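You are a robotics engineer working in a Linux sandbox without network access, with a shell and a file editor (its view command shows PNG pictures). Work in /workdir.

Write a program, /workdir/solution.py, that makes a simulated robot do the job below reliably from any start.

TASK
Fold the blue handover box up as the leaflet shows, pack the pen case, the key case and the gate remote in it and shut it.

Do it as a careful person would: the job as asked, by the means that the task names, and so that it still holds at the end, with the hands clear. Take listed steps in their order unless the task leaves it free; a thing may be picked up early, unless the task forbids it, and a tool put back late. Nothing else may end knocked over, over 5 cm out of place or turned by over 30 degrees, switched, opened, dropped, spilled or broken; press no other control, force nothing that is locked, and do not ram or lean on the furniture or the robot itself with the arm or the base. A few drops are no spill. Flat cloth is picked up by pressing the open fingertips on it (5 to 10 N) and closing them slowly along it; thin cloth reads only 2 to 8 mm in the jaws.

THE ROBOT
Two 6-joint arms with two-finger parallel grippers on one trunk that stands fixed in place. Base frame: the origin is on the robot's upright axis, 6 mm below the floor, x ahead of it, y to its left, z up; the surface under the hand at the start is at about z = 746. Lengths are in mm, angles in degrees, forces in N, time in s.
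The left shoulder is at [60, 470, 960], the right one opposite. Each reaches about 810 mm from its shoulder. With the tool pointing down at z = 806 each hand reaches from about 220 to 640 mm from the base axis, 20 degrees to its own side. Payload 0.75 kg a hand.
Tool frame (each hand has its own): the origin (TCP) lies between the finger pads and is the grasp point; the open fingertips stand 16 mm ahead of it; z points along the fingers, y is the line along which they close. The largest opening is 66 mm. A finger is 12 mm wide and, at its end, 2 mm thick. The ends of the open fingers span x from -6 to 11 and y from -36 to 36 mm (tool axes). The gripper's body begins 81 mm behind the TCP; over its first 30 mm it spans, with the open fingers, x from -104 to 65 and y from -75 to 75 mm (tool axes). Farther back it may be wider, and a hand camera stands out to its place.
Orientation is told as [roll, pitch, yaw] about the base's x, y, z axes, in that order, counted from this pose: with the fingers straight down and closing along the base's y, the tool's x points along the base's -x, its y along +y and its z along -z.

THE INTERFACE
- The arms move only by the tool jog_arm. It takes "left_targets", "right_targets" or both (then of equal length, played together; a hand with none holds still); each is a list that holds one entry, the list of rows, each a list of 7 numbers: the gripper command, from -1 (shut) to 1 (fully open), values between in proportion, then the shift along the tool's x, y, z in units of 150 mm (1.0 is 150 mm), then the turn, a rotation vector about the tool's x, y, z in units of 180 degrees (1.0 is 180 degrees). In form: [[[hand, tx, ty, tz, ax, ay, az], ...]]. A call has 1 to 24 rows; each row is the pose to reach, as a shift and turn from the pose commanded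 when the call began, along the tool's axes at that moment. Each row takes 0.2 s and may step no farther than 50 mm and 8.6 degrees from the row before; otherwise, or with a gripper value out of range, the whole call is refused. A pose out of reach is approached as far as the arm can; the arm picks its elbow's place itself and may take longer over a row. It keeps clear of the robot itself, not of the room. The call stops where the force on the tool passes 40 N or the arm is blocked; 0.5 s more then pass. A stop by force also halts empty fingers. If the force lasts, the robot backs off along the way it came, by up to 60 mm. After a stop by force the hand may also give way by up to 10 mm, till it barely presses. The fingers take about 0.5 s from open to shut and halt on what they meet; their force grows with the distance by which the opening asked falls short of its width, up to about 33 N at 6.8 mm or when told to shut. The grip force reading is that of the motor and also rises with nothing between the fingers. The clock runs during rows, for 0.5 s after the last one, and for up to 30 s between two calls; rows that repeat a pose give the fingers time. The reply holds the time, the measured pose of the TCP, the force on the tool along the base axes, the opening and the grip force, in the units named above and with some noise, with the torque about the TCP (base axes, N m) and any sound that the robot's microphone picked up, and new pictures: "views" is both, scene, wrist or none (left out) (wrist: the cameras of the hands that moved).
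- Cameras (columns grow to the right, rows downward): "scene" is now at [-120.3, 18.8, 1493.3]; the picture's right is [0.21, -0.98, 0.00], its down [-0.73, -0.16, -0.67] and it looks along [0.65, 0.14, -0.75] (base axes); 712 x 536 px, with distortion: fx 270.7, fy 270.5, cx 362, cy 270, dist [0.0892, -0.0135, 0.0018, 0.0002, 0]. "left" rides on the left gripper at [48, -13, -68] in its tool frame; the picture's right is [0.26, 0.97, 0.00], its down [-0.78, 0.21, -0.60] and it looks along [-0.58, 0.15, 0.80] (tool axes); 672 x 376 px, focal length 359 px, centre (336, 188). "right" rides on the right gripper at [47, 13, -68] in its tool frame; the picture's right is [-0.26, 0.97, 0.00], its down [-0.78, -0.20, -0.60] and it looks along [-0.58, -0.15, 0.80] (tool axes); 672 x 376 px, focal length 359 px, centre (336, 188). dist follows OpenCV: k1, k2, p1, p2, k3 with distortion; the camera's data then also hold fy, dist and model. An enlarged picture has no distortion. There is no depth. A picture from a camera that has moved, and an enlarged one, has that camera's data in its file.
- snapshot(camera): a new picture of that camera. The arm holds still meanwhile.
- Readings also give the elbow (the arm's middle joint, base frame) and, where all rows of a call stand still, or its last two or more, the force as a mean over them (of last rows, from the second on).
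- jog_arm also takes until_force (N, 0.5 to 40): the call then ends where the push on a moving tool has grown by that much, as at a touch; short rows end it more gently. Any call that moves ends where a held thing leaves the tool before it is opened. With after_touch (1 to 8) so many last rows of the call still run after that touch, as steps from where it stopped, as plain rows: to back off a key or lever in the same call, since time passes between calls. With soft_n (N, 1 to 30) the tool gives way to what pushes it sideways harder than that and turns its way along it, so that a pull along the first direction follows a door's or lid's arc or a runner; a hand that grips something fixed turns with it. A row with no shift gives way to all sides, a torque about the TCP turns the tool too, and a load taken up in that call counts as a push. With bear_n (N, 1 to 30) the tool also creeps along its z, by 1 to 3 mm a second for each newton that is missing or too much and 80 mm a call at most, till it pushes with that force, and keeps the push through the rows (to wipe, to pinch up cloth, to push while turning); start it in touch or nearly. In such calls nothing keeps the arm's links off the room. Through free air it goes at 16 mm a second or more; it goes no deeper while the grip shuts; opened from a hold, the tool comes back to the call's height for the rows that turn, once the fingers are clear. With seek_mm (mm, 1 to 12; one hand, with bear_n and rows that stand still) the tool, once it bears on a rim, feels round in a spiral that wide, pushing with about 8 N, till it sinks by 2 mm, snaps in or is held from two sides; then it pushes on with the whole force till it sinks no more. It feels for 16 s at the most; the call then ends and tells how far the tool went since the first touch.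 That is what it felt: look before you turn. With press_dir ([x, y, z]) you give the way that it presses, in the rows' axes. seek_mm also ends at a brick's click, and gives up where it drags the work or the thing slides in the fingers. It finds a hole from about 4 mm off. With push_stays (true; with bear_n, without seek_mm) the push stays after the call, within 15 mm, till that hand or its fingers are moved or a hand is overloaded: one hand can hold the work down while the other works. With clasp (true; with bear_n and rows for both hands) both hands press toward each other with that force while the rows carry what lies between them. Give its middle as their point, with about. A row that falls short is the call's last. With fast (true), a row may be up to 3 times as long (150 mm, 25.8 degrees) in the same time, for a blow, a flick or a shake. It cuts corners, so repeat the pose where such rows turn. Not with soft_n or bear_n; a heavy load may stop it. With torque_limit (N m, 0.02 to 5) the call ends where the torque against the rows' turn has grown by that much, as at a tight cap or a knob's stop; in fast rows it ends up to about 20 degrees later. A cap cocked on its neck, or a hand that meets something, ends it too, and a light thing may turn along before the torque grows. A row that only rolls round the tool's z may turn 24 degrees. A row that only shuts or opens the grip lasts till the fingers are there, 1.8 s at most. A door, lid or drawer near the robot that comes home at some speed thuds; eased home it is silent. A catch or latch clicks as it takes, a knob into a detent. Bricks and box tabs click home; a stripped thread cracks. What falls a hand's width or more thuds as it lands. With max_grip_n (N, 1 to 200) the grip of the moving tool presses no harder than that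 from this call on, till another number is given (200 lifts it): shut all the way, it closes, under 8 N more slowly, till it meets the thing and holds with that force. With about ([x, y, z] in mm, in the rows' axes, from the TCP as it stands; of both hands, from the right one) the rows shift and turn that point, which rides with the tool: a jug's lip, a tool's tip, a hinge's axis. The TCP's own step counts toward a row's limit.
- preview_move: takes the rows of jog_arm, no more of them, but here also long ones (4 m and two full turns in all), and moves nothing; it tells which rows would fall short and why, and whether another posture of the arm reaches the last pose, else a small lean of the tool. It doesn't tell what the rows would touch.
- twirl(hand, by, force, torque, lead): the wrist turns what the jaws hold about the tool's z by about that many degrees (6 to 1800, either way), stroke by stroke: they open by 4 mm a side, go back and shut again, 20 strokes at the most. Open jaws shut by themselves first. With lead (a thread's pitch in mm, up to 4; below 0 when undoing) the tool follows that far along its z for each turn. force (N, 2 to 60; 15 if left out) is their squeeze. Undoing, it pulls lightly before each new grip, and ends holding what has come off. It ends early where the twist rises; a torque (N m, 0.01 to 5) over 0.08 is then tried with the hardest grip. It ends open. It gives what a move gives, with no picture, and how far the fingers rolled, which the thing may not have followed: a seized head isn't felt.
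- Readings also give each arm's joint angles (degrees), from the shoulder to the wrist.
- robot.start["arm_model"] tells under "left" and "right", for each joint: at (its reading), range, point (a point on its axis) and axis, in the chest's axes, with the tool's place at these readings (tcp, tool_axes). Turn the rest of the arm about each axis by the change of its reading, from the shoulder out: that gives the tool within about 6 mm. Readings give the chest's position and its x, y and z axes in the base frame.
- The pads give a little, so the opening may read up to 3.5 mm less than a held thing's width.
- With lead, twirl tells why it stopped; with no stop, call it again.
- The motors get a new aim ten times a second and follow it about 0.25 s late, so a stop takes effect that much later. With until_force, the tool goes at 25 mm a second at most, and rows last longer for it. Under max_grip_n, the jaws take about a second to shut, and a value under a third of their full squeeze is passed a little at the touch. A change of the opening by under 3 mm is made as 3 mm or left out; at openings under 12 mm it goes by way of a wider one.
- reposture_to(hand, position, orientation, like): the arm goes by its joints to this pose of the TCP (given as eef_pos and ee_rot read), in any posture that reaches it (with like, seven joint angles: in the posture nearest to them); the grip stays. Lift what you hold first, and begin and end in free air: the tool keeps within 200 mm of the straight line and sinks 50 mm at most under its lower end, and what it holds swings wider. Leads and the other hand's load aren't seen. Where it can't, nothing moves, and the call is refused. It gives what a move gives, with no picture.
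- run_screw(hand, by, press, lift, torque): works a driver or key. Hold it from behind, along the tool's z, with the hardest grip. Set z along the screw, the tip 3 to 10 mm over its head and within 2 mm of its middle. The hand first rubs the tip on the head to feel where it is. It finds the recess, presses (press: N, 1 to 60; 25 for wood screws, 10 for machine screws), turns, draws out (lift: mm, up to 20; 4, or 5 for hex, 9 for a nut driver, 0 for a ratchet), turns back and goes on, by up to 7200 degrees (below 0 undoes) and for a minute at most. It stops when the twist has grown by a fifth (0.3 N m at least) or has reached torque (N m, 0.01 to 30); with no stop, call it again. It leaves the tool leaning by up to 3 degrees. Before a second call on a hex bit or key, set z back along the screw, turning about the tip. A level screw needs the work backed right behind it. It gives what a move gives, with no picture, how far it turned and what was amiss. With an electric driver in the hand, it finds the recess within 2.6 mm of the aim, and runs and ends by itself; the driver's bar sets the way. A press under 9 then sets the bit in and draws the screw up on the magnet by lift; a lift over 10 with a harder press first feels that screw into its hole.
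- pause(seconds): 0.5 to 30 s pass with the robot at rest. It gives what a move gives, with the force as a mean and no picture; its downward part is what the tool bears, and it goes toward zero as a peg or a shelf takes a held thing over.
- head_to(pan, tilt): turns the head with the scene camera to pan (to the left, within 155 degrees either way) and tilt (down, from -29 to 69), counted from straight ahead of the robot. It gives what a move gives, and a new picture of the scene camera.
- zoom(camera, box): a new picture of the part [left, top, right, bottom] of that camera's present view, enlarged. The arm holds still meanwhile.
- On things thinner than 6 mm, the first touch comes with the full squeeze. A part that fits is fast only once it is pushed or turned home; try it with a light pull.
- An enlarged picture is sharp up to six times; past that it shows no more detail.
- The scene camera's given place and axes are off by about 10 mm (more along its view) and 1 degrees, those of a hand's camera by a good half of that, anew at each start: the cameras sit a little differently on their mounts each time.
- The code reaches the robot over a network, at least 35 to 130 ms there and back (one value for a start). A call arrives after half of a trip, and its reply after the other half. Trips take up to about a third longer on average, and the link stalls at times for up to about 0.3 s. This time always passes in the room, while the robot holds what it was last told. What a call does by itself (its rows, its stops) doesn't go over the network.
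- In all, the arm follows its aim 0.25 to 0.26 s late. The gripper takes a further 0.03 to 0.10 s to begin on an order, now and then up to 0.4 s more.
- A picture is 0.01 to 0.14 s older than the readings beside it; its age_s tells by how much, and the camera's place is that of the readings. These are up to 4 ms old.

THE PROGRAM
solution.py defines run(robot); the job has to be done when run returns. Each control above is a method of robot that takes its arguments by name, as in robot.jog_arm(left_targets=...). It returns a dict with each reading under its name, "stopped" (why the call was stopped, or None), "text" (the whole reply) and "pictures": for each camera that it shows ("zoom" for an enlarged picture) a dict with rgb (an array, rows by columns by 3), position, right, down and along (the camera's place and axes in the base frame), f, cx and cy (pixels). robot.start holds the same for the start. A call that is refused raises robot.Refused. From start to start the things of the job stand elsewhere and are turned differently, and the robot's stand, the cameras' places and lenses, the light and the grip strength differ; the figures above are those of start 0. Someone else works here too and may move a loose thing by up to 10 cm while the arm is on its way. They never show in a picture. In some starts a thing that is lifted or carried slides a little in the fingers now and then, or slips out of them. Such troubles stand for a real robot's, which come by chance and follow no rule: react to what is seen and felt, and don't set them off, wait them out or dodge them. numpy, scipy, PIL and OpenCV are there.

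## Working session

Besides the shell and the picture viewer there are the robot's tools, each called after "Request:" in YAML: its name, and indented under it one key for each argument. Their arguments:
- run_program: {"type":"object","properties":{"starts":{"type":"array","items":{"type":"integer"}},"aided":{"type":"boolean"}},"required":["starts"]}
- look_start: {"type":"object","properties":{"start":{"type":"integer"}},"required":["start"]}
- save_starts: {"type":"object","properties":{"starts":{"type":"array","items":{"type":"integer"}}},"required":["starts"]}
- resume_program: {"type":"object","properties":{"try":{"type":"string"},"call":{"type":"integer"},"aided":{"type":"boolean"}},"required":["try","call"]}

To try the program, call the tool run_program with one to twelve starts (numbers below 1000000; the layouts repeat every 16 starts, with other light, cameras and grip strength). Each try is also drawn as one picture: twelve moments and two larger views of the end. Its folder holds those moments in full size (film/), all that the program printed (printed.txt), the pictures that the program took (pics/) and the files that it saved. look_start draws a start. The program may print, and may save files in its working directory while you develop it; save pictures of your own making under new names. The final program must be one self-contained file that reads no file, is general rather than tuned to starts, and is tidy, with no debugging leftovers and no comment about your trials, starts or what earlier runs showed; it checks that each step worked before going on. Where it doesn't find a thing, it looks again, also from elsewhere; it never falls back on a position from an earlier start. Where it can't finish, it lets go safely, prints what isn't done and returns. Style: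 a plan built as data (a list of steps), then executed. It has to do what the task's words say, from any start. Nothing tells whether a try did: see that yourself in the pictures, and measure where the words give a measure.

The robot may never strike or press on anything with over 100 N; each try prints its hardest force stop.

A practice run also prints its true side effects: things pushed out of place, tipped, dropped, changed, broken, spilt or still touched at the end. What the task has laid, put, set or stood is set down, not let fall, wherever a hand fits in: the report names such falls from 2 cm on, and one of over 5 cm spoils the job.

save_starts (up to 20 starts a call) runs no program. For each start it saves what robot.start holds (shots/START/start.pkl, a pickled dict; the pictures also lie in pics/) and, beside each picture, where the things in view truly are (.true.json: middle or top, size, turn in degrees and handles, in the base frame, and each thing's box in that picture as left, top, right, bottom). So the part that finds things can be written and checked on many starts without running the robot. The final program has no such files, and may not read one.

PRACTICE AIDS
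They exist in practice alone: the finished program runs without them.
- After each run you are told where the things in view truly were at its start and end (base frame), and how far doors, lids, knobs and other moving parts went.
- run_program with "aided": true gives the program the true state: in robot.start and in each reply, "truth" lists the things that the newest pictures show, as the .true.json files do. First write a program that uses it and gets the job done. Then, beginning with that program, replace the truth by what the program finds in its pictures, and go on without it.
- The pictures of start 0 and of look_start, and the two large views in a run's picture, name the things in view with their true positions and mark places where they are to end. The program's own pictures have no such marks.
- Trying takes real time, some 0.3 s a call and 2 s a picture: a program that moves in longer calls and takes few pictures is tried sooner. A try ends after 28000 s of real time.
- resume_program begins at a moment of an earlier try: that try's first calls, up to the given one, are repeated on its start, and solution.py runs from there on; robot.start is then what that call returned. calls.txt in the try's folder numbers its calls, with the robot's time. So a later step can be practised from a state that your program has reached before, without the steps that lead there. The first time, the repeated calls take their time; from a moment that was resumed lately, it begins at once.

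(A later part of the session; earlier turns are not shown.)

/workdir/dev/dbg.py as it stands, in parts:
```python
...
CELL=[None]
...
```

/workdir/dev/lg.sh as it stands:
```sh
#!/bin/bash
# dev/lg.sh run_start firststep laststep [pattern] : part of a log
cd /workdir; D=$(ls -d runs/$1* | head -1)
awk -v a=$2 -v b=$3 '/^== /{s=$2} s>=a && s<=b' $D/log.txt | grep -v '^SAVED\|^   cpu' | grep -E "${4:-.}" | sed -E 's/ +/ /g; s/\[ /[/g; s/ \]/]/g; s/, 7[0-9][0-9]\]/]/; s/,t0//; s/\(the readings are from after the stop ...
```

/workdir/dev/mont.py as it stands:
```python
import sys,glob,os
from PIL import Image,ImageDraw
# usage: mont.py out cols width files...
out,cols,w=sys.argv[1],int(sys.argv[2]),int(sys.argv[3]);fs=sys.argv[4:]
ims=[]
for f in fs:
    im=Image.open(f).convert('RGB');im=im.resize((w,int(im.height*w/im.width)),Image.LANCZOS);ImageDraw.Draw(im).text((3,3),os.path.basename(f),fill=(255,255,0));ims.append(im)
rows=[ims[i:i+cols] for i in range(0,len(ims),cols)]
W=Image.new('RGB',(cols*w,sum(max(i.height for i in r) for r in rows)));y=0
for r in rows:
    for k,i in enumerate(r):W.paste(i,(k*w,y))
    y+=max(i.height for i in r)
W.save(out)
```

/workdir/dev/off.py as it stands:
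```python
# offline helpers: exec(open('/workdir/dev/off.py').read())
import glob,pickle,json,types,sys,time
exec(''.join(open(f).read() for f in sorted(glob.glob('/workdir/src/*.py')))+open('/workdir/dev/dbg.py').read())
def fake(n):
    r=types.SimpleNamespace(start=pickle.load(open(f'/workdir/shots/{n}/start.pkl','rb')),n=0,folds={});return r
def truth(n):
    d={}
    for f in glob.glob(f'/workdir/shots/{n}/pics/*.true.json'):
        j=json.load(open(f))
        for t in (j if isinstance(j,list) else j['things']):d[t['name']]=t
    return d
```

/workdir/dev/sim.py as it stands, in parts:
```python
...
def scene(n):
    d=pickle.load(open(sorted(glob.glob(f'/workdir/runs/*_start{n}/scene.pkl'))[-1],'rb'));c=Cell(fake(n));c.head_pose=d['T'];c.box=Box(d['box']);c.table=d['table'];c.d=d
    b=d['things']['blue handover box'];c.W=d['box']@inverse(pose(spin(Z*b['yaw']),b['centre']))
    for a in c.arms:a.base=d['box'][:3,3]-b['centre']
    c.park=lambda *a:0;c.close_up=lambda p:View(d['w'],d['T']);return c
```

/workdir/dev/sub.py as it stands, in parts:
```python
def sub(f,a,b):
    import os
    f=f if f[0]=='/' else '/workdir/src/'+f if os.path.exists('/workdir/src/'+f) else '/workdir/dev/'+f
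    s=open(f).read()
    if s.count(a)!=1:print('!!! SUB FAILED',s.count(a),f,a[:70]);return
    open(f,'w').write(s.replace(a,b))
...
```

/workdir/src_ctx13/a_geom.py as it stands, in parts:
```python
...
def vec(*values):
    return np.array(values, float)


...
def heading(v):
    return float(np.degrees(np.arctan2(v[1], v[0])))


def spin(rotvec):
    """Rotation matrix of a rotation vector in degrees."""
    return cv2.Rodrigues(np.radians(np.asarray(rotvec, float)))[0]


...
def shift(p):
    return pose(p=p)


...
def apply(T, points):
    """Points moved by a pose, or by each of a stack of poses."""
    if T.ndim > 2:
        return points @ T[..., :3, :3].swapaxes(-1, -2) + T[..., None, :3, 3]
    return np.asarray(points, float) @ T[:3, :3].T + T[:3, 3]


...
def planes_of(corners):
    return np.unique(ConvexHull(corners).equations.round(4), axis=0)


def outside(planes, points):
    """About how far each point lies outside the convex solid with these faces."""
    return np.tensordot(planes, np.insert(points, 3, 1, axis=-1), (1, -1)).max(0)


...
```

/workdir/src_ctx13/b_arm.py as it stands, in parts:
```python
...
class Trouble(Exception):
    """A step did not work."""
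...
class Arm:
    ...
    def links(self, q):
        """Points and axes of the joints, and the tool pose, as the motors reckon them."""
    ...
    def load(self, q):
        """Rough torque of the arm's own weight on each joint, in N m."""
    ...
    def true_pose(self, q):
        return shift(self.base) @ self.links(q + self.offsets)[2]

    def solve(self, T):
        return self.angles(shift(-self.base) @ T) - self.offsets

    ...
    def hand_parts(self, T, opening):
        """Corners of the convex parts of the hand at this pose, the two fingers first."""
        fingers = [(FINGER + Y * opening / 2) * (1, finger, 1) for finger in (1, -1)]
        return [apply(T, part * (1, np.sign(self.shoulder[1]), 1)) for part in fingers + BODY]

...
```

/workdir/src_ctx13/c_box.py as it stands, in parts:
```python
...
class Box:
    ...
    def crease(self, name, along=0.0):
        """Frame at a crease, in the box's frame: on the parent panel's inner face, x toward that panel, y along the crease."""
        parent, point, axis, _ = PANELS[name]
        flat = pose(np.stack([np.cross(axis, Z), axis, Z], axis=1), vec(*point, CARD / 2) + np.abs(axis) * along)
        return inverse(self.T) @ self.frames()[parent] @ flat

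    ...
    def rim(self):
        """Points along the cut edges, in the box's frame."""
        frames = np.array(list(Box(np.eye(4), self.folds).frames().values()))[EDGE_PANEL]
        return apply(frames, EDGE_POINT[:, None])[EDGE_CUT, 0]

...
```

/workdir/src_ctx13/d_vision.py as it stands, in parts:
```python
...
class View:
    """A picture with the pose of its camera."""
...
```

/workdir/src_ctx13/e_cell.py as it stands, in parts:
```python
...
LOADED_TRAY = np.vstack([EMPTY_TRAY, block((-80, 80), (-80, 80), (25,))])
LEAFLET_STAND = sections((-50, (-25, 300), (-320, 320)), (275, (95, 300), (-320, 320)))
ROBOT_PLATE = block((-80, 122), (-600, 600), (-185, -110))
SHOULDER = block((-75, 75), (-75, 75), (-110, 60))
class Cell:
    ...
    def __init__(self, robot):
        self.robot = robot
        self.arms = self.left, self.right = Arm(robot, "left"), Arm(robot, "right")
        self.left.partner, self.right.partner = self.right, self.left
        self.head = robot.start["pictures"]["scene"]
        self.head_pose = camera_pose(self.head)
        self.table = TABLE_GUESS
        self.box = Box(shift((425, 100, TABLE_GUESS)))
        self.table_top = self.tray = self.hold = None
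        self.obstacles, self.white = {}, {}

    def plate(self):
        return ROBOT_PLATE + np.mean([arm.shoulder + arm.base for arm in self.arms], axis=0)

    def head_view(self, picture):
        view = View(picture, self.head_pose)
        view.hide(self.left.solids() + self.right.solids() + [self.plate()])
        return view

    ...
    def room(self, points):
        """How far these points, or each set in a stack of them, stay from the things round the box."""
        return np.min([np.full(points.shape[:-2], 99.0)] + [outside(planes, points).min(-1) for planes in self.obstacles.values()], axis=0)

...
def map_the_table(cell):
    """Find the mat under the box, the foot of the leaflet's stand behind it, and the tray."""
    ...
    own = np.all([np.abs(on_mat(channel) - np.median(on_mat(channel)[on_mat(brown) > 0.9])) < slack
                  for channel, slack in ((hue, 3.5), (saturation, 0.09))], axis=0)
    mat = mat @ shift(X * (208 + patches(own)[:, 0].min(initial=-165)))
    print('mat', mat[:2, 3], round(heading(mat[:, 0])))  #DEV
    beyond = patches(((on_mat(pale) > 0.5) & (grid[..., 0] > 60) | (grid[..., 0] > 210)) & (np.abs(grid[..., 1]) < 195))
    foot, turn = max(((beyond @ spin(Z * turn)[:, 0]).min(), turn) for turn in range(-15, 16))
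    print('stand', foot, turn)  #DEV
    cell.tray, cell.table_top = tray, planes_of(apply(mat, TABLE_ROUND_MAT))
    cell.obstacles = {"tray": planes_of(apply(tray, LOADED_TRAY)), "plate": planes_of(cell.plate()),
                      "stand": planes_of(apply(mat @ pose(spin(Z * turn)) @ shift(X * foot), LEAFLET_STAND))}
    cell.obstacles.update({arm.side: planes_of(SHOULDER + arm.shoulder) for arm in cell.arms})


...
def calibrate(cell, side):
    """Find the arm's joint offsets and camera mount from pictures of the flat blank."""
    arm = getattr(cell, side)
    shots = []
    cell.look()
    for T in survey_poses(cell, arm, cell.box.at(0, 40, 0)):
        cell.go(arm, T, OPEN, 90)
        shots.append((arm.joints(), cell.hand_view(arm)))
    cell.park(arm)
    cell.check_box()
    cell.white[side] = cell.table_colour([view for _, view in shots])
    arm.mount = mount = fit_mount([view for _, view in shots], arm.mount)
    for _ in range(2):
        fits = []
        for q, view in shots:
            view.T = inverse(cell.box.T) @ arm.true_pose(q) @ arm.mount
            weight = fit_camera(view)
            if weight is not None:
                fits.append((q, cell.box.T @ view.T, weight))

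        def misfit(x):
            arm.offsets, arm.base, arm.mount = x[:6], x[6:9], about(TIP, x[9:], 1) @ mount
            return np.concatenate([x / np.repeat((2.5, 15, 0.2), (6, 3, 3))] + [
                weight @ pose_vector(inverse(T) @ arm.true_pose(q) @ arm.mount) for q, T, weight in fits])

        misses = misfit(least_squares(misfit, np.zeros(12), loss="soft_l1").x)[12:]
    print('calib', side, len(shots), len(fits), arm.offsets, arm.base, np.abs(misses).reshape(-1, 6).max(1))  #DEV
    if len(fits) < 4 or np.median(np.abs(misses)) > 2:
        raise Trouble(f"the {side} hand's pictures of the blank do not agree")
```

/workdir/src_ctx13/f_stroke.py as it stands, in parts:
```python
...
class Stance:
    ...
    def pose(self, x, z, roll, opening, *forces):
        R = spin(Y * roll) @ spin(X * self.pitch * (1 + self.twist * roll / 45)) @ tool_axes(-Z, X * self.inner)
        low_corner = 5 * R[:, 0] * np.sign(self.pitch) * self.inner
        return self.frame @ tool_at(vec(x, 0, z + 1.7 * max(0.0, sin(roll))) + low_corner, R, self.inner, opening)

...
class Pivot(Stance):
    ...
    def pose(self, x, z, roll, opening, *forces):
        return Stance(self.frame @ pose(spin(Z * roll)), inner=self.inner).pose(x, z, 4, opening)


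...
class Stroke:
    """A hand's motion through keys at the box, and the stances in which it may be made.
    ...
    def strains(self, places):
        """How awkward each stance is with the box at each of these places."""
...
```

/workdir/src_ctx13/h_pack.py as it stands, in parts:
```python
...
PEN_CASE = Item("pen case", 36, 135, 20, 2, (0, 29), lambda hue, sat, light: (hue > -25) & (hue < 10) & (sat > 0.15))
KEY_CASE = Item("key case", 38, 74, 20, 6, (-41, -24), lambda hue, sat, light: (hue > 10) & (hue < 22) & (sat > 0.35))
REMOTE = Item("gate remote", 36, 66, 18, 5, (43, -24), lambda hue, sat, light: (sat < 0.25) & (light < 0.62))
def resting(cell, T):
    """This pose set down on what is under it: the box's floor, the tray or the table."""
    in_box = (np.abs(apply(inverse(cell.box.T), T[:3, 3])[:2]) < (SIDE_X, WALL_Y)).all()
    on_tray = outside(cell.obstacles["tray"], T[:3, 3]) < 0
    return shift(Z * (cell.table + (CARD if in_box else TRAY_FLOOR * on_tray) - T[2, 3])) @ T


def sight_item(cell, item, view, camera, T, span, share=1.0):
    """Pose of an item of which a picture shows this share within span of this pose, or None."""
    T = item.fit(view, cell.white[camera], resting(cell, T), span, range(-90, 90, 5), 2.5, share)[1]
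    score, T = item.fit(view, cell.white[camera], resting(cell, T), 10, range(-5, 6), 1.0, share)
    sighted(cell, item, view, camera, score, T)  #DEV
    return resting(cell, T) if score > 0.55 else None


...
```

```bash
cd /workdir && dev/lg.sh 092_start4 15 15 | grep -v rolled | head -24; echo; BOX=1 dev/lg.sh 092_start1 26 26 | head -40
```

```text
== 15 roll the inner wall over into its slots
[425] look 464/560 [394. 119.] 26 F=3.9(8.5) T=40.6(46.6) I=31.0(19.4)
 stroke right -25 1 0.65 0.4
[442] clamp tip [-21.9 -69.4 15.4] F [-6.5 -1.8 4.6] w 17.6 17.7 I=86.7
[444] rocked 8 tip [-22.4 -73.3 12.6] F [-2.8 -2.7 5.8] w 8.5 23.2 F=89.9 T=71.8 I=108.4
[445] rocked 14 tip [-24. -73.5 9.] F [1. -0.4 6.7] w 8.5 23.3 T=73.8 I=106.5
[446] rocked 20 tip [-26.3 -73.3 4.1] F [0.1 -1.5 13.7] w 8.5 23.4 T=76.3 I=104.0
[451] clamp tip [-15. -74.5 23.2] F [7. 5.3 0.3] w 8.5 23.8 
[453] rocked 8 tip [-16.9 -74.4 20.7] F [-1.6 -1.4 5.6] w 8.5 24.1 RB=89.6
[454] rocked 14 tip [-18.7 -74.3 16.8] F [1.7 0.8 5.5] w 8.5 23.9 
[455] rocked 20 tip [-22. -74.3 11.5] F [-0.7 -0.7 13.5] w 8.5 23.9 T=77.9 I=102.5
[456] rocked 20 tip [-24.5 -74.2 7.] F [-0.8 -0.4 11.2] w 8.5 23.0 
[457] rocked 20 tip [-27.2 -74.3 4.1] F [-1.7 -1.1 8.7] w 8.5 24.1 T=79.1 I=101.3
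[462] clamp tip [-14.4 -74.9 24.6] F [-2.9 -1. -0.3] w 8.6 23.8 
[464] rocked 8 tip [-16.1 -74.9 22.5] F [-1. -0.9 5.6] w 8.6 23.8 
[465] rocked 14 tip [-17.9 -74.8 18.7] F [0.8 0.1 7.] w 8.5 23.9 
[466] rocked 20 tip [-20.9 -74.8 13.8] F [0.4 0.4 13.] w 8.5 23.9 
[467] rocked 20 tip [-23.8 -74.7 9.2] F [-0.1 0.8 11.1] w 8.5 24.5 
[468] rocked 20 tip [-26.3 -74.7 5.9] F [-1.5 -0.5 9.] w 8.5 23.4 
[469] rocked 20 tip [-28.8 -74.7 4.1] F [-4.4 -2.3 10.1] w 8.5 24.5 T=80.0
[472] opened tip [-27.9 -78.1 4.2] F [0.9 -1.2 3.] w 26.1 0.1 I=99.8
 TXT 476 heard: click, click
[477] top tip [-17.1 -72.2 54.8] F [3.9 0.5 23.2] w 0.0 17.4 T=88.8 I=90.4
[486] look FAILED 298/382 [390. 115.] 24 LF=82.0(89.6) RF=84.5(89.6) F=87.9(89.4) T=27.4(88.8) I=95.2(90.4)

== 26 shut the lid
[837] look 697/780 [467. 71.] 39 B=30.7 lid=4.1(2.7)
 plan 2.1 [467. 101.] 19 [0.2, 0.0, 0.7]
 stroke right -40 1 0 1.4
[846] clamp tip [-6.9 -76.8 19.7] F [-7.6 -1.6 2.9] w 8.3 33.1 box[465, 74],40 I=92.4
[851] look 546/609 [470. 96.] 19 
 stroke right -20 -1 0 0.7
[860] steadied tip [1.5 -66.4 52.6] F [1.4 1.7 17.7] w 0.0 25.4 box[464, 103],20 I=91.4
 stroke left 0 -1 0 0.0
 TXT 868 stopped in row 9 (left hand): the force on the tool passed its limit at 40 N 
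While trying to shut the lid: the left arm was stopped
[869] trouble tip [11.2 50.2 96.3] F [1.2 -0.9 2.] w 65.9 0.1 box[473, 98],17 LB=100.4 RB=100.2 T=91.2 I=88.0 B=90.9 lid=39.9
[881] look 691/778 [477. 85.] 15 B=42.3 lid=19.6(18.1) LW=81.5(80.8)
 stroke right -20 -1 0 0.5
[888] steadied tip [3.1 -67.5 52.3] F [1.5 2. 15.5] w 0.0 25.5 box[472, 92],16 L=89.3 LB=86.1 RB=85.9 B=43.7 lid~18.1 LW~80.8
 stroke left 0 -1 0 0.0
 TXT 894 stopped in row 12 (left hand): the force on the tool passed its limit at 40 N 
While trying to shut the lid: the left arm was stopped
[895] trouble tip [10.6 56.4 92.3] F [1.5 -0.1 2.5] w 65.5 0.1 box[479, 88],13 LB=94.8 RB=94.6 B=90.7 lid=40.3
[907] look 675/797 [485. 69.] 10 B=43.4 lid=20.6(19.3)
 stroke right -10 -1 0 0.2
[913] steadied tip [4.6 -65.6 51.5] F [4.9 4.1 15.6] w 0.0 26.0 box[479, 76],11 LB=86.1 RB=86.0 B=44.5 lid~19.3
 stroke left 0 -1 0 0.0
[920] raised tip [9. 25.6 108.2] F [-13. 18.5 31.8] w 64.4 0.9 box[486, 71],8 LB=94.1 RB=93.7 B=90.7 lid=40.7
 TXT 921 stopped in row 2 (left hand): the force on the tool passed its limit at 40 N 
While trying to shut the lid: the left arm was stopped
[922] trouble tip [10.5 53.5 93.5] F [-0.5 0.4 3.7] w 64.4 0.5 box[487, 70],8 LB=95.8 RB=95.4
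[934] look FAILED 68/308 [490. 100.] 3 B=101.3 lid=80.6
[935] look FAILED 69/366 [491. 99.] 3 B=102.6 lid=79.3
[937] look 672/786 [494. 30.] 3 B=43.7 lid=21.2
 stroke right 0 -1 0 0.0
[943] steadied tip [-1.5 -65.3 50.7] F [2.6 3.5 17.4] w 0.0 25.6 box[490, 38],4 LB=86.1 RB=86.1 B=45.1 lid=19.9 LW~79.3
 stroke left 0 -1 0 0.0
[949] raised tip [8.9 30.1 107.] F [-16.7 17.5 26.7] w 65.5 0.7 box[494, 35],2 LB=93.2 RB=92.8 B=90.7 lid=40.8
 TXT 950 stopped in row 3 (left hand): the force on the tool passed its limit at 40 N 
While trying to shut the lid: the left arm was stopped
[951] trouble tip [12. 57.8 92.3] F [0.4 0.4 2.7] w 65.5 0.1 box[497, 33],1 LB=94.3 RB=94.0
[963] look 668/761 [500. 21.] 0 B=43.8 lid=21.5
 stroke right 0 -1 0 0.0
[969] steadied tip [-1.8 -66.1 50.7] F [3.9 4.5 15.2] w 0.0 25.3 box[496, 29],1 LB=86.1 RB=86.1 B=45.1 lid=20.1
```

```bash
cd /workdir && dev/lg.sh 092_start1 16 21 'look|==' | cut -c1-130 | tail -32; BOX=1 dev/lg.sh 092_start0 26 26 | head -12; ls runs/092_start1/my | grep trouble; rm -f pics/m.png; python3 dev/mont.py pics/m.png 2 800 runs/092_start1/my/869_trouble.png runs/092_start1/my/922_trouble.png runs/092_start4/my/0486.png runs/092_start15/my/0063.png
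```

```text
== 16 square the left back ear
[615] look 505/536 [498. 110.] 19 L=89.1(89.7) LB=84.9(85.4)
== 17 square the right back ear
[616] look 508/536 [498. 110.] 19 R=90.4(89.6) RB=77.2(77.5)
[627] look 460/500 [483. 110.] 28 
[640] look 551/594 [489. 110.] 31 R=89.8(89.1) RB=83.1(83.0)
== 18 raise the back wall
[641] look 549/594 [490. 110.] 30 B=-0.6(0.0) lid=0.6(-0.0)
[658] look 477/512 [476. 111.] 30 
[672] look 470/507 [477. 105.] 30 B=33.3 lid=5.4(3.6)
== 19 fold in the lid's left wing
[673] look 471/507 [477. 105.] 30 B=33.6 flap=1.6(1.4) LW=0.6
[676] look 459/485 [479. 94.] 10 LW=-2.5
[687] look 446/550 [480. 92.] 10 R=91.3(89.2) B=32.1 flap=-7.9(-8.4) LW=91.6(86.2)
== 20 fold in the lid's right wing
[688] look 496/547 [480. 93.] 10 B=34.9 flap=-13.8(-8.4) LW=88.0(86.2) RW=-4.2
[693] look 539/594 [479. 90.] 30 
[704] look 556/591 [479. 90.] 30 B=34.0 flap=-8.8(-8.4) RW=89.2(88.4)
== 21 fold in the lid's flap
[705] look 553/590 [479. 90.] 30 B=34.1 flap=-8.9(-8.4)
[709] look 550/586 [480. 90.] 30 
[722] look 670/722 [479. 88.] 30 B=31.7(32.8) flap=61.4(62.0)
== 26 shut the lid
[663] look 593/708 [420. 15.] 10 B=32.1 lid=0.7(-0.8)
 stroke right 0 1 0 0.0
[671] steadied tip [-2.4 -67.6 52.8] F [3.3 3.8 16.] w 0.0 0.0 box[424, 28],10 
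 stroke left 0 -1 0 0.0
[678] raised tip [-0.1 30. 77.2] F [-2.4 3.9 4.] w 66.0 0.1 box[424, 28],10 LB=90.0 RB=90.0 T=89.1 I=90.1 B=90.5 lid=63.6
[678] settled tip [-0.1 30. 77.2] F [-2.4 3.9 4.] w 66.0 0.1 box[424, 28],10 
[679] unloaded tip [-1. -68.7 58.2] F [3.9 0.5 -3.5] w 0.0 0.0 box[423, 25],10 
[680] lifted tip [-3. -69.6 57.8] F [7. 1.8 -4.5] w 0.3 0.1 box[423, 25],10 
[681] away tip [-1.2 29.5 76.6] F [-2.2 2.8 3.6] w 66.0 0.1 box[423, 25],10 
[682] spanned tip [-1.1 27.8 74.] F [0.7 0.8 4.3] w 66.0 0.1 box[423, 25],10 lid=66.3
[685] ready 67.7 tip [0.7 -99.9 92.] F [-0.8 -0.2 -2.1] w 0.3 0.1 box[423, 25],10 
1010_trouble.pkl
1010_trouble.png
869_trouble.pkl
869_trouble.png
895_trouble.pkl
895_trouble.png
922_trouble.pkl
922_trouble.png
951_trouble.pkl
951_trouble.png
979_trouble.pkl
979_trouble.png
```

View /workdir/pics/m.png

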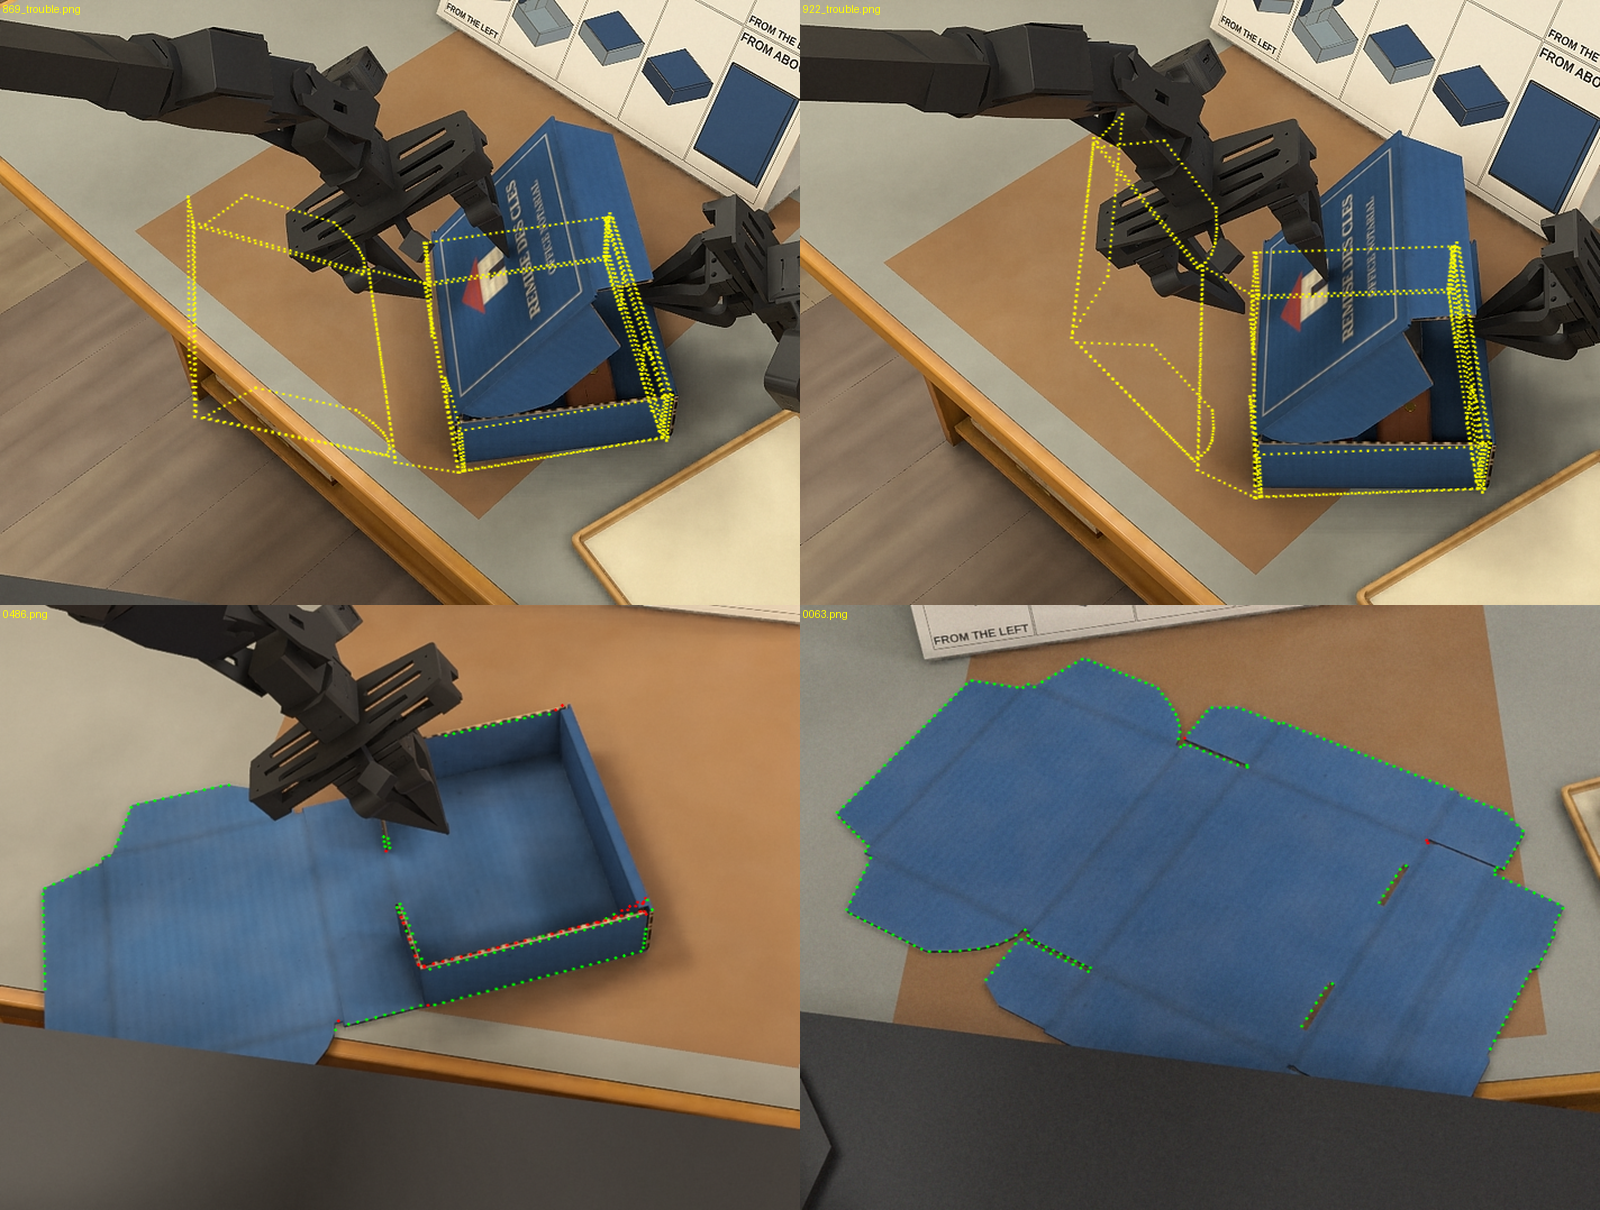

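```bash
cd /workdir && for s in 0 1 2 3 5 6 11 12 13; do echo "# $s"; dev/lg.sh 092_start$s/ 19 21 'turned|stroke|look' 2>/dev/null | sed -E 's/\[[0-9]+\] //; s/tip \[[^]]*\]//; s/look [0-9]+\/[0-9]+ \[[^]]*\] -?[0-9]+//' | grep -oE 'stroke left -?[67][0-9] -?1|turned +F \[[^]]*\]|[LR]W[=~][-0-9.()]+' | tr '\n' ' '; echo; done; sed -n 1,200p src/d_vision.py | sed -n '/^class Edges/,/^def fit_camera/p'
```

```text
# 0

# 1

# 2

# 3

# 5

# 6

# 11

# 12

# 13

class Edges:
    """The edges of the box at which a picture should turn from blue to something else."""

    def __init__(self, view, box, panels=range(len(NAMES))):
        chosen = np.flatnonzero(np.isin(EDGE_PANEL, list(panels)))
        panel, eye = EDGE_PANEL[chosen], view.T[:3, 3]
        frames = np.array(list(box.frames().values()))[panel]
        middle = np.einsum("nij,nj->ni", frames[:, :3, :3], EDGE_POINT[chosen]) + frames[:, :3, 3]
        out, face = np.einsum("nij,nj->ni", frames[:, :3, :3], EDGE_OUT[chosen]), frames[:, :3, 2]
        face = face * np.sign(((eye - middle) * face).sum(1, keepdims=True))
        along = np.cross(face, out)
        across = np.cross(along, unit(eye - middle))
        length, across = np.linalg.norm(across, axis=1), unit(across)
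        near, far = middle + face * CARD / 2, middle - face * CARD / 2
        hits, depths = box.cast(eye, np.vstack([near - 5 * across, near + 2 * across, far + 2.5 * across]) - eye)
        (inside, beside, beyond), behind = hits.reshape(3, -1), depths.reshape(3, -1) > 1
        striped = EDGE_CUT[chosen] & ((face * across).sum(1) < -0.5) & behind[1]
        backed = (inside == panel) | (striped & (inside >= 0) & behind[0])
        points, along = np.vstack([near, far]), np.vstack([along, -along])
        pixels = view.project(points)
        keep = np.append(backed & ((beside < 0) | striped), striped & (beyond >= 0) & behind[2])
        keep &= view.sample(view.hidden, pixels[None], 1)[0] < 0.1
```

```bash
cd /workdir && sed -n '/^def track/,/^def find_box/p' src/d_vision.py; cat dev/dry.sh; wc -l dev/dry.py; cat dev/dry.py | head -90
```

```text
def track(view, box, loose):
    """The box as the picture shows it.

    loose gives a range of angles for each crease that was worked on; untouched and locked creases stay as they are."""
    def settled(open_names):
        return set(range(len(NAMES))).difference(*map(carried_by, open_names))

    waiting = [name for name in NAMES if name in loose]
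    firm = {name: angle for name, angle in box.folds.items() if angle in (0, 90) and name not in loose}
    doubts = [1e-9 if name in firm else 6.0 if name in loose else 1.5 for name in NAMES[1:]]
    box = refined(view, slid(view, box, settled(waiting)), settled(waiting), doubts, (8, 5, 3))
    while waiting:
        name = waiting.pop(0)
        panels = settled(waiting).intersection(carried_by(name))
        choices = [box.folded({name: angle}) for angle in np.arange(loose[name][0], loose[name][1] + 1, 3.0)]
        box = max(choices, key=lambda choice: Edges(view, choice, panels).score(4))
        box = refined(view, box, settled(waiting), doubts, (8, 4))
    return refined(view, box, settled(()), doubts, (4, 3)).folded(firm)
export OMP_NUM_THREADS=1; cd /workdir; (python3 dev/dry.py $1 > /tmp/d1.txt 2>&1 &  python3 dev/dry.py $2 > /tmp/d2.txt 2>&1; wait); cat /tmp/d1.txt /tmp/d2.txt | sed -E 's/plan [012]\.[0-9] \[[^]]*\] -?[0-9]+ \[[^]]*\];? ?//g; s/transfer -?[0-9]+ -?1 [012]\.[0-9]* right 0//' | sed -E "s#dip -?[0-9.]+ -?[0-9.]+ *##g; s#stroke left 0 -?1 0 0\.[0-9];? ?##g; s#ear plan[^;]*;?##g" | grep -vE '^[0-9]+ [a-z_]+ [0-9]+s *$' | cut -c1-220
51 dev/dry.py
# dry run of the plan with a perfect robot: python3 dev/dry.py N...
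exec(open('/workdir/dev/sim.py').read())
import contextlib
servo_log=note=save=looked=sighted=lambda *a,**k:0
class Fake:
    class Refused(Exception):pass
    def __init__(s,c):s.c=c;s.n=0;s.clock=0;s.thick=2;s.rep=dict(c.robot.start);s.worst=99
    def out(s,**k):
        s.n+=1;r=dict(s.rep,stopped=None,text='');s.clock+=.6+k.get('seconds',0)
        for a in s.c.arms:
            rows=k.get(a.side+'_targets')
            if rows:
                s.clock+=.2*len(rows[0]);P=[np.eye(4)]+[small_pose(np.array(x[1:])*([150]*3+[180]*3)) for x in rows[0]]
                for A,B in zip(P,P[1:]):
                    m=pose_vector(inverse(A)@B)
                    if norm(m[:3])>50 or norm(m[3:])>8.6:print('   ROW TOO LONG',m)
                Q=a.angles(np.array([a.command@inverse(P[-1])@p for p in P]));mg=np.minimum(Q-JOINT_LOW,JOINT_HIGH-Q).min(0)
                if np.delete(mg,4).min()<-4.5 or (JOINT_HIGH-Q)[:,4].min()<-5:print('   LIMIT',a.side,mg.round())
                if np.abs(np.diff(Q,axis=0)).max()>30:print('   JUMP',a.side,np.abs(np.diff(Q,axis=0)).max(0).round())
                rm=min(s.c.room(np.vstack(a.hand_parts(a.true_pose(q),a.grip)[2:])) for q in Q)
                if rm<2:print('   ROOM',a.side,round(rm),min(s.c.obstacles,key=lambda k:min(outside(s.c.obstacles[k],np.vstack(a.hand_parts(a.true_pose(q),a.grip)[2:])).min() for q in Q)),round(norm(a.wrench[:3])),[f.name for f in __import__('traceback').extract_stack()[-6:-3]][::-1][1])
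            r[a.side+'_joint angles']=np.insert(a.signs*a.aim,2,0);r[a.side+'_eef_pos']=a.links(a.aim)[2][:3,3];r[a.side+'_opening']=max(a.grip,s.thick)
        return r
    jog_arm=pause=reposture_to=out
for n in map(int,sys.argv[1:]):
    c=CELL[0]=scene(n)
    with contextlib.redirect_stdout(None):map_the_table(c)
    del c.park;R=c.robot=c.left.robot=c.right.robot=Fake(c);c.park(*c.arms);c.check_box=lambda:0;seen={}
    SEQ={'side':[0,5,20,40,74,74,85],'front ear':[0,50,84],'back ear':[0,50,87],'front':[0,32,32,9,9,90],'top':[0,45],'inner':[0,20,20,135],'back':[0,42],'wing':[0,88],'flap':[0,62]}
    def look(loose=None):
        for k in loose or ():
            if k=='flap' and loose[k][1]<50:continue
            s=SEQ.get(k if isinstance(k,str) else k[0]);i=seen[k]=seen.get(k,-1)+1
            if s and i<len(s):c.box=c.box.folded({k:s[i]})
    c.look=look
    def glance(loose):c.box=c.box.folded({'back':90,'lid':70})
    c.glance=glance
    where={it:sight_item(c,it,View(c.d['z'],c.head_pose),'scene',c.tray,100) for it in(PEN_CASE,KEY_CASE,REMOTE)}
    def sight_from_head(cell,it,T,span):return where.get(it,c.box.T@it.spot)
    def sight_from_hand(cell,arm,it,T,span,share):return where.pop(it)
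    def clamp(arm,most=0):arm.jaws(0,4);arm.clicks=1
    print('#####',n,c.box.T[:2,3].round(),round(heading(c.box.T[:,0])),'tray',c.tray[:2,3].round())
    for i,(what,step,*args) in list(enumerate(PLAN))[4:]:
        R.thick=36 if step is pack else 2;t=time.time();buf=io.StringIO()
        with contextlib.redirect_stdout(buf):
            for k in range(2):
                try:step(c,*args);break
                except Trouble as e:print('TROUBLE',e);let_go(c)
        L=[l.strip() for l in buf.getvalue().split('\n') if l.strip() and not (l.startswith('  ear') and n!=0) and not(l.startswith('  stroke') and float(l.split()[-1])<1.0)]
        if L:print(i,step.__name__,f'{time.time()-t:.0f}s','; '.join(dict.fromkeys(L)))
    print('calls',R.n,'clock',round(R.clock))
```

```bash
cd /workdir && sed -i 's#D=$(ls -d runs/$1\* | head -1)#D=$(ls -d runs/$1 runs/$1* 2>/dev/null | head -1)#' dev/lg.sh; for s in 0 1 2 3 5 6 11 12 13; do echo -n "# $s "; dev/lg.sh 092_start$s 19 21 'turned|stroke|look' | sed -E 's/tip \[[^]]*\] //' | grep -oE 'stroke left -?[67][0-9] -?1|turned F \[[^]]*\]|[LR]W[=~][-0-9.()]+' | tr '\n' ' ' | sed 's/stroke left/|/g; s/turned F//g'; echo; done; sed -n '/keep &= view.sample(view.hidden/,/^def track/p' src/d_vision.py; cat dev/sim.py
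```

```text
# 0 LW=-3.3 | -72 -1  [-3.2 1.8 0.4] LW=147.4 LW=88.9(87.4) RW=-2.3 | 72 1  [0.2 0.1 1.5] RW=149.3 RW=90.1(88.6)  [-3. 4. 1.4] 
# 1 LW=0.6 LW=-2.5 | -77 -1  [-4.4 2.1 -0.2] LW=145.5 LW=91.6(86.2) LW=88.0(86.2) RW=-4.2 | 72 1  [-0.3 0.1 1.5] RW=149.0 RW=89.2(88.4)  [-2. 6.1 1.2] 
# 2 LW=-0.1 | -72 -1  [-5.1 2.4 0.] LW=148.6 LW=88.9(88.1) RW=-1.9 | 77 1  [1.2 0.6 0.5] RW=148.0 RW=89.3(87.7)  [-4.5 2.8 0.7] 
# 3 LW=-1.6 | -72 -1  [-4.5 1.3 0.5] LW=148.7 LW=89.1(88.2) RW=-1.6 | 77 1  [1.4 -0. 0.7] RW=147.2 RW=88.4(87.2)  [-4.1 3. 1.6] 
# 5 LW=-20.6 | -72 -1  [-4.5 1.6 0.1] LW=148.1 LW=90.1(87.8) RW=-3.1 | 72 1  [-0.2 -0.9 1.] RW=149.2 RW=89.8(88.5)  [-2.6 4.3 -0.3] 
# 6 LW=-6.8 | -77 -1  [-5. 1.4 0.9] LW=146.4 LW=89.7(86.7) RW=-4.1 | 72 1  [1.6 -0.1 1.4] RW=148.8 RW=87.9(88.3)  [-3.1 2.9 0.3] 
# 11 LW=-5.6 | -72 -1  [-4.5 1.1 0.7] LW=146.7 LW=90.1(87.0) RW=-3.9 | 72 1  [1.5 0.2 1.3] RW=147.9 RW=88.8(87.7)  [-2.1 4.3 1.] 
# 12 LW=-4.3 | -72 -1  [-4.4 2.2 0.] LW=147.6 LW=87.8(87.4) RW=-1.8 | 72 1  [0.8 -0.2 2.3] RW=149.1 RW=89.8(88.4)  [-3.7 6.1 1.1] 
# 13 LW=-1.6 | -77 -1  [-4.2 1.9 0.7] LW=145.0 LW=89.8(85.9) LW=86.5(85.9) RW=-4.4 | 72 1  [0.3 0.7 1.5] RW=148.4 RW=89.0(88.0)  [-4.1 5. 1.4] 
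        keep &= view.sample(view.hidden, pixels[None], 1)[0] < 0.1
        self.view, self.points, self.pixels = view, points[keep], pixels[keep]
        self.panel, self.length = np.tile(panel, 2)[keep], np.tile(length, 2)[keep]
        run = (view.project(points + along) - pixels)[keep]
        self.normals = unit(np.stack([-run[:, 1], run[:, 0]], axis=1))

    def crossings(self, reach):
        """For each pixel step along the normals, the offset at which the blue ends there, or infinity."""
        offsets = np.arange(-reach - 2, reach + 1.1)
        if not len(self.points):
            return np.zeros((0, 2 * reach + 1))
        card = self.view.sample(self.view.card, self.pixels[:, None] + self.normals[:, None] * offsets[:, None]) - 0.4
        before, after = card[:, 2:-1], card[:, 3:]
        return np.where((before >= 0) & (after < 0) & (card[:, :-3] > 0.1), offsets[2:-1] + before / (before - after + 1e-9), np.inf)

    def misses(self, reach):
        places = self.crossings(reach)
        return places[np.arange(len(places)), np.abs(places).argmin(1)]

    def score(self, slack):
        """Length of edge that is where it should be, less a part of the length that is not."""
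        return float(self.length @ (np.exp(-(self.misses(int(2 * slack)) / slack) ** 2) - 0.3))

    def agree(self, least, share=0.5):
        """Whether this share of the edges, and this many samples of them, are where they should be."""
        return (np.abs(self.misses(3)) < 1.8).sum() >= max(least, share * len(self.points))


def slid(view, box, panels):
    """The box shifted and turned on the table to where these panels fit best."""
    edges, reach = Edges(view, box, panels), 70
    near = cv2.distanceTransform(np.isinf(edges.crossings(reach)).astype(np.uint8).reshape(1, -1), cv2.DIST_L1, 3)
    if near is None:
        return box
    votes = np.pad(np.exp(-(np.minimum(near, 15).reshape(len(edges.points), -1) / 3) ** 2), ((0, 0), (1, 1)))
    J = twist_columns(view.slopes(edges.points, edges.normals), edges.points, box.T)[:, [0, 1, 5]]
    moves = np.mgrid[-27:28:3, -27:28:3, -10:11].reshape(3, -1).T
    places = np.clip(np.round(J @ moves.T) + reach + 1, 0, 2 * reach + 2).astype(int)
    x, y, yaw = moves[(edges.length @ np.take_along_axis(votes, places, axis=1)).argmax()]
    return Box(box.T @ pose(spin(Z * yaw), (x, y, 0)), box.folds)


def refined(view, box, panels, doubts, reaches):
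    """Fit the box's place and its creases to the edges of these panels; doubts tell how far each crease may give."""
    drift = np.zeros(2 + len(NAMES))
    for reach in reaches:
        edges, frames = Edges(view, box, panels), box.frames()
        misses, slopes = edges.misses(reach), view.slopes(edges.points, edges.normals)
        columns = list(twist_columns(slopes, edges.points, box.T)[:, [0, 1, 5]].T)
        for name in NAMES[1:]:
            turning = twist_columns(slopes, edges.points, frames[name] @ shift(vec(*PANELS[name][1], 0)))[:, 3:]
            columns.append(turning @ PANELS[name][2] * np.isin(edges.panel, carried_by(name)))
        found = np.isfinite(misses)
        step = robust_step(np.transpose(columns)[found], misses[found], max(0.7, reach / 5), drift, np.append((10, 10, 4), doubts))[0]
        drift += step
        box = Box(box.T @ pose(spin(Z * step[2]), (*step[:2], 0)), {name: box.folds[name] + turn for name, turn in zip(NAMES[1:], step[3:])})
    return box


def track(view, box, loose):
# offline cell from runs/082 scene data
exec(open('/workdir/dev/trk.py').read())
def scene(n):
    d=pickle.load(open(sorted(glob.glob(f'/workdir/runs/*_start{n}/scene.pkl'))[-1],'rb'));c=Cell(fake(n));c.head_pose=d['T'];c.box=Box(d['box']);c.table=d['table'];c.d=d
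    b=d['things']['blue handover box'];c.W=d['box']@inverse(pose(spin(Z*b['yaw']),b['centre']))
    for a in c.arms:a.base=d['box'][:3,3]-b['centre']
    c.park=lambda *a:0;c.close_up=lambda p:View(d['w'],d['T']);return c
```

```bash
cd /workdir && cat dev/trk.py | head -30; cat > /tmp/a.py <<'E'
exec(open('/workdir/dev/trk.py').read())
class R0: start={};folds={};things={}
def st(p):
    class U(pickle.Unpickler):
        def persistent_load(s,k):return R0 if k=='robot' else globals()[k]
    return U(open('/workdir/runs/'+p,'rb')).load()
E
cp /tmp/a.py dev/st.py; cat > /tmp/b.py <<'E'
exec(open('/workdir/dev/st.py').read())
print({k:v for k,v in st('092_start1/state_25.pkl')[2].items() if k[0] in('wing','side')})
for s in (9,3,12,13,2):
    c=st(f'092_start{s}/state_3.pkl')[0];a=c.left
    f=open(f'runs/092_start{s}/servo.pkl','rb');L=[]
    try:
        while 1:L.append(pickle.load(f))
    except EOFError:pass
    P=planes_of(ROBOT_PLATE+vec(60,0,960));out=[]
    for d in L:
        a=getattr(c,d['side']);T=a.links(d['cmd'])[2];g=[outside(P,p).min() for p in a.hand_parts(T,66)]
        gt=min(outside(P,p-a.base).min() for p in a.hand_parts(a.true_pose(d['q']),66))
        out.append((round(min(g),1),int(np.argmin(g)),round(gt,1),d['n'],T[:3,3].round().tolist(),round(heading(T[:,0]))))
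    print(s,sorted(out)[:3],[o for o in out if o[3] in(65,76)]*(s==9))
E
python3 /tmp/b.py
```

```text
exec(open('/workdir/dev/off.py').read())
def mont(ims,cols,w,out='/workdir/pics/m.png'):
    ims=[cv2.resize(i,(w,int(w*ims[0].shape[0]/ims[0].shape[1])),interpolation=cv2.INTER_AREA) for i in ims];ims+=[ims[0]*0]*(-len(ims)%cols)
    cv2.imwrite(out,np.vstack([np.hstack(ims[i:i+cols]) for i in range(0,len(ims),cols)]))
{('side', -1): 90.8, ('side', 1): 89.1, ('wing', -1): 86.1, ('wing', 1): 88.3}
9 [(np.float64(-9.8), 2, np.float64(1.5), 99, [254.0, 155.0, 748.0], 100), (np.float64(-9.3), 2, np.float64(1.8), 76, [254.0, 154.0, 748.0], 100), (np.float64(-8.8), 2, np.float64(1.6), 111, [255.0, 156.0, 746.0], 100)] [(np.float64(-8.3), 2, np.float64(0.9), 65, [255.0, 156.0, 748.0], 100), (np.float64(-9.3), 2, np.float64(1.8), 76, [254.0, 154.0, 748.0], 100)]
3 [(np.float64(11.4), 2, np.float64(19.9), 63, [272.0, 128.0, 743.0], 115), (np.float64(11.7), 2, np.float64(19.9), 62, [271.0, 129.0, 743.0], 114), (np.float64(14.5), 2, np.float64(23.8), 97, [280.0, 127.0, 741.0], 114)] []
12 [(np.float64(34.8), 2, np.float64(41.6), 298, [285.0, 108.0, 749.0], 123), (np.float64(35.6), 2, np.float64(49.2), 67, [293.0, 64.0, 732.0], 116), (np.float64(37.2), 2, np.float64(52.4), 77, [295.0, 66.0, 731.0], 116)] []
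13 [(np.float64(12.8), 2, np.float64(22.2), 64, [270.0, 173.0, 741.0], 83), (np.float64(13.9), 2, np.float64(22.6), 63, [271.0, 173.0, 741.0], 83), (np.float64(16.2), 2, np.float64(26.2), 74, [273.0, 172.0, 739.0], 82)] []
2 [(np.float64(21.8), 2, np.float64(29.2), 55, [281.0, 158.0, 745.0], 107), (np.float64(22.9), 2, np.float64(29.1), 54, [282.0, 160.0, 745.0], 108), (np.float64(26.9), 2, np.float64(31.7), 56, [286.0, 160.0, 741.0], 107)] []
```

```bash
cd /workdir && bash dev/ed.sh <<'E'
sub('e_cell.py','''        self.obstacles, self.white = {}, {}

''','''        self.obstacles, self.white = {}, {}
        self.map_robot()

''')
sub('e_cell.py','''    def head_view(self, picture):''','''    def map_robot(self):
        self.obstacles["plate"] = planes_of(self.plate())
        self.obstacles.update({arm.side: planes_of(SHOULDER + arm.shoulder + arm.base) for arm in self.arms})

    def head_view(self, picture):''')
sub('e_cell.py','''    cell.obstacles = {"tray": planes_of(apply(tray, LOADED_TRAY)), "plate": planes_of(cell.plate()),
                      "stand": planes_of(apply(mat @ pose(spin(Z * turn)) @ shift(X * foot), LEAFLET_STAND))}
    cell.obstacles.update({arm.side: planes_of(SHOULDER + arm.shoulder) for arm in cell.arms})
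''','''    cell.obstacles["tray"] = planes_of(apply(tray, LOADED_TRAY))
    cell.obstacles["stand"] = planes_of(apply(mat @ pose(spin(Z * turn)) @ shift(X * foot), LEAFLET_STAND))
''')
sub('e_cell.py','''        raise Trouble(f"the {side} hand's pictures of the blank do not agree")
''','''        raise Trouble(f"the {side} hand's pictures of the blank do not agree")
    cell.map_robot()
''')
E
sed -i 's/^    cell.obstacles.update({arm.side: planes_of(SHOULDER + arm.shoulder) for arm in cell.arms})/    cell.map_robot()/' dev/dbg.py
python3 - <<'E'
p='/workdir/dev/dry.py';s=open(p).read()
s=s.replace("exec(open('/workdir/dev/sim.py').read())","exec(open('/workdir/dev/sim.py').read());exec(open('/workdir/dev/st.py').read())")
s=s.replace("""for n in map(int,sys.argv[1:]):
    c=CELL[0]=scene(n)
    with contextlib.redirect_stdout(None):map_the_table(c)
    del c.park;R=""","""for n in sys.argv[1:]:
    c,_,_,things=st(sorted(glob.glob(f'/workdir/runs/*_start{n}/state_3.pkl'))[-1][14:]);CELL[0]=c;c.map_robot();c.robot.start=c.left.reply
    R=""")
s=s.replace("""    where={it:sight_item(c,it,View(c.d['z'],c.head_pose),'scene',c.tray,100) for it in(PEN_CASE,KEY_CASE,REMOTE)}""",
"""    where={it:resting(c,pose(spin(Z*(things[it.name]['yaw']+90)),things[it.name]['centre']+c.right.base)) for it in(PEN_CASE,KEY_CASE,REMOTE)}""")
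open(p,'w').write(s)
E
cat > /tmp/b.py <<'E'
exec(open('/workdir/dev/st.py').read())
c=st('092_start15/state_3.pkl')[0];c.map_robot()
for k,v in c.obstacles.items():print(k,outside(v,apply(c.box.T,c.box.rim())).min().round(),end='; ')
keys=[(5,8,-2.5,64)]+[(5,0,r,40) for r in(16,32,48)]
S=Stroke(c,c.left,[c.box.crease(('side',-1))],keys,radii=(390,490))
for yaw in(0,20,40):
  print('\nyaw',yaw)
  for dy in(0,-30,-60,-90):
    print(dy,[ (round(S.strains(T[None]).min()),round(c.room(apply(T,c.box.rim())))) for dx in(-30,0,30,60) for T in[shift((dx,dy,0))@c.box.T@pose(spin(Z*yaw))]])
print(c.left.solve(c.box.T@S.poses[:,[1,-1]]).round())
E
python3 /tmp/b.py
```

```text
tray 50.0; plate 34.0; stand -11.0; left 109.0; right 427.0; 
yaw 0
0 [(33, 15), (24, -11), (50, -38), (10, -51)]
-30 [(23, 25), (114, -1), (44, -27), (6, -51)]
-60 [(111, 10), (107, -4), (39, -17), (2, -44)]
-90 [(105, -17), (102, -24), (35, -24), (0, -34)]

yaw 20
0 [(26, 34), (111, 34), (59, 15), (5, -11)]
-30 [(21, 25), (105, 12), (55, 5), (2, -1)]
-60 [(115, -1), (100, -15), (51, -18), (0, -16)]
-90 [(113, -24), (98, -24), (50, -24), (0, -24)]

yaw 40
0 [(125, 34), (59, 34), (19, 34), (0, 31)]
-30 [(116, 34), (64, 25), (17, 17), (0, 4)]
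-60 [(109, 10), (97, 2), (17, -9), (0, -22)]
-90 [(106, -16), (97, -23), (17, -24), (0, -24)]
[[[ -52.   14.  141.    3.   20.   46.]
  [ -37.   42.  101.  -15.   81.   72.]]

 [[ -50.   14.  142.    3.   20. -132.]
  [ -36.   42.  101.  -14.   81. -108.]]]
```

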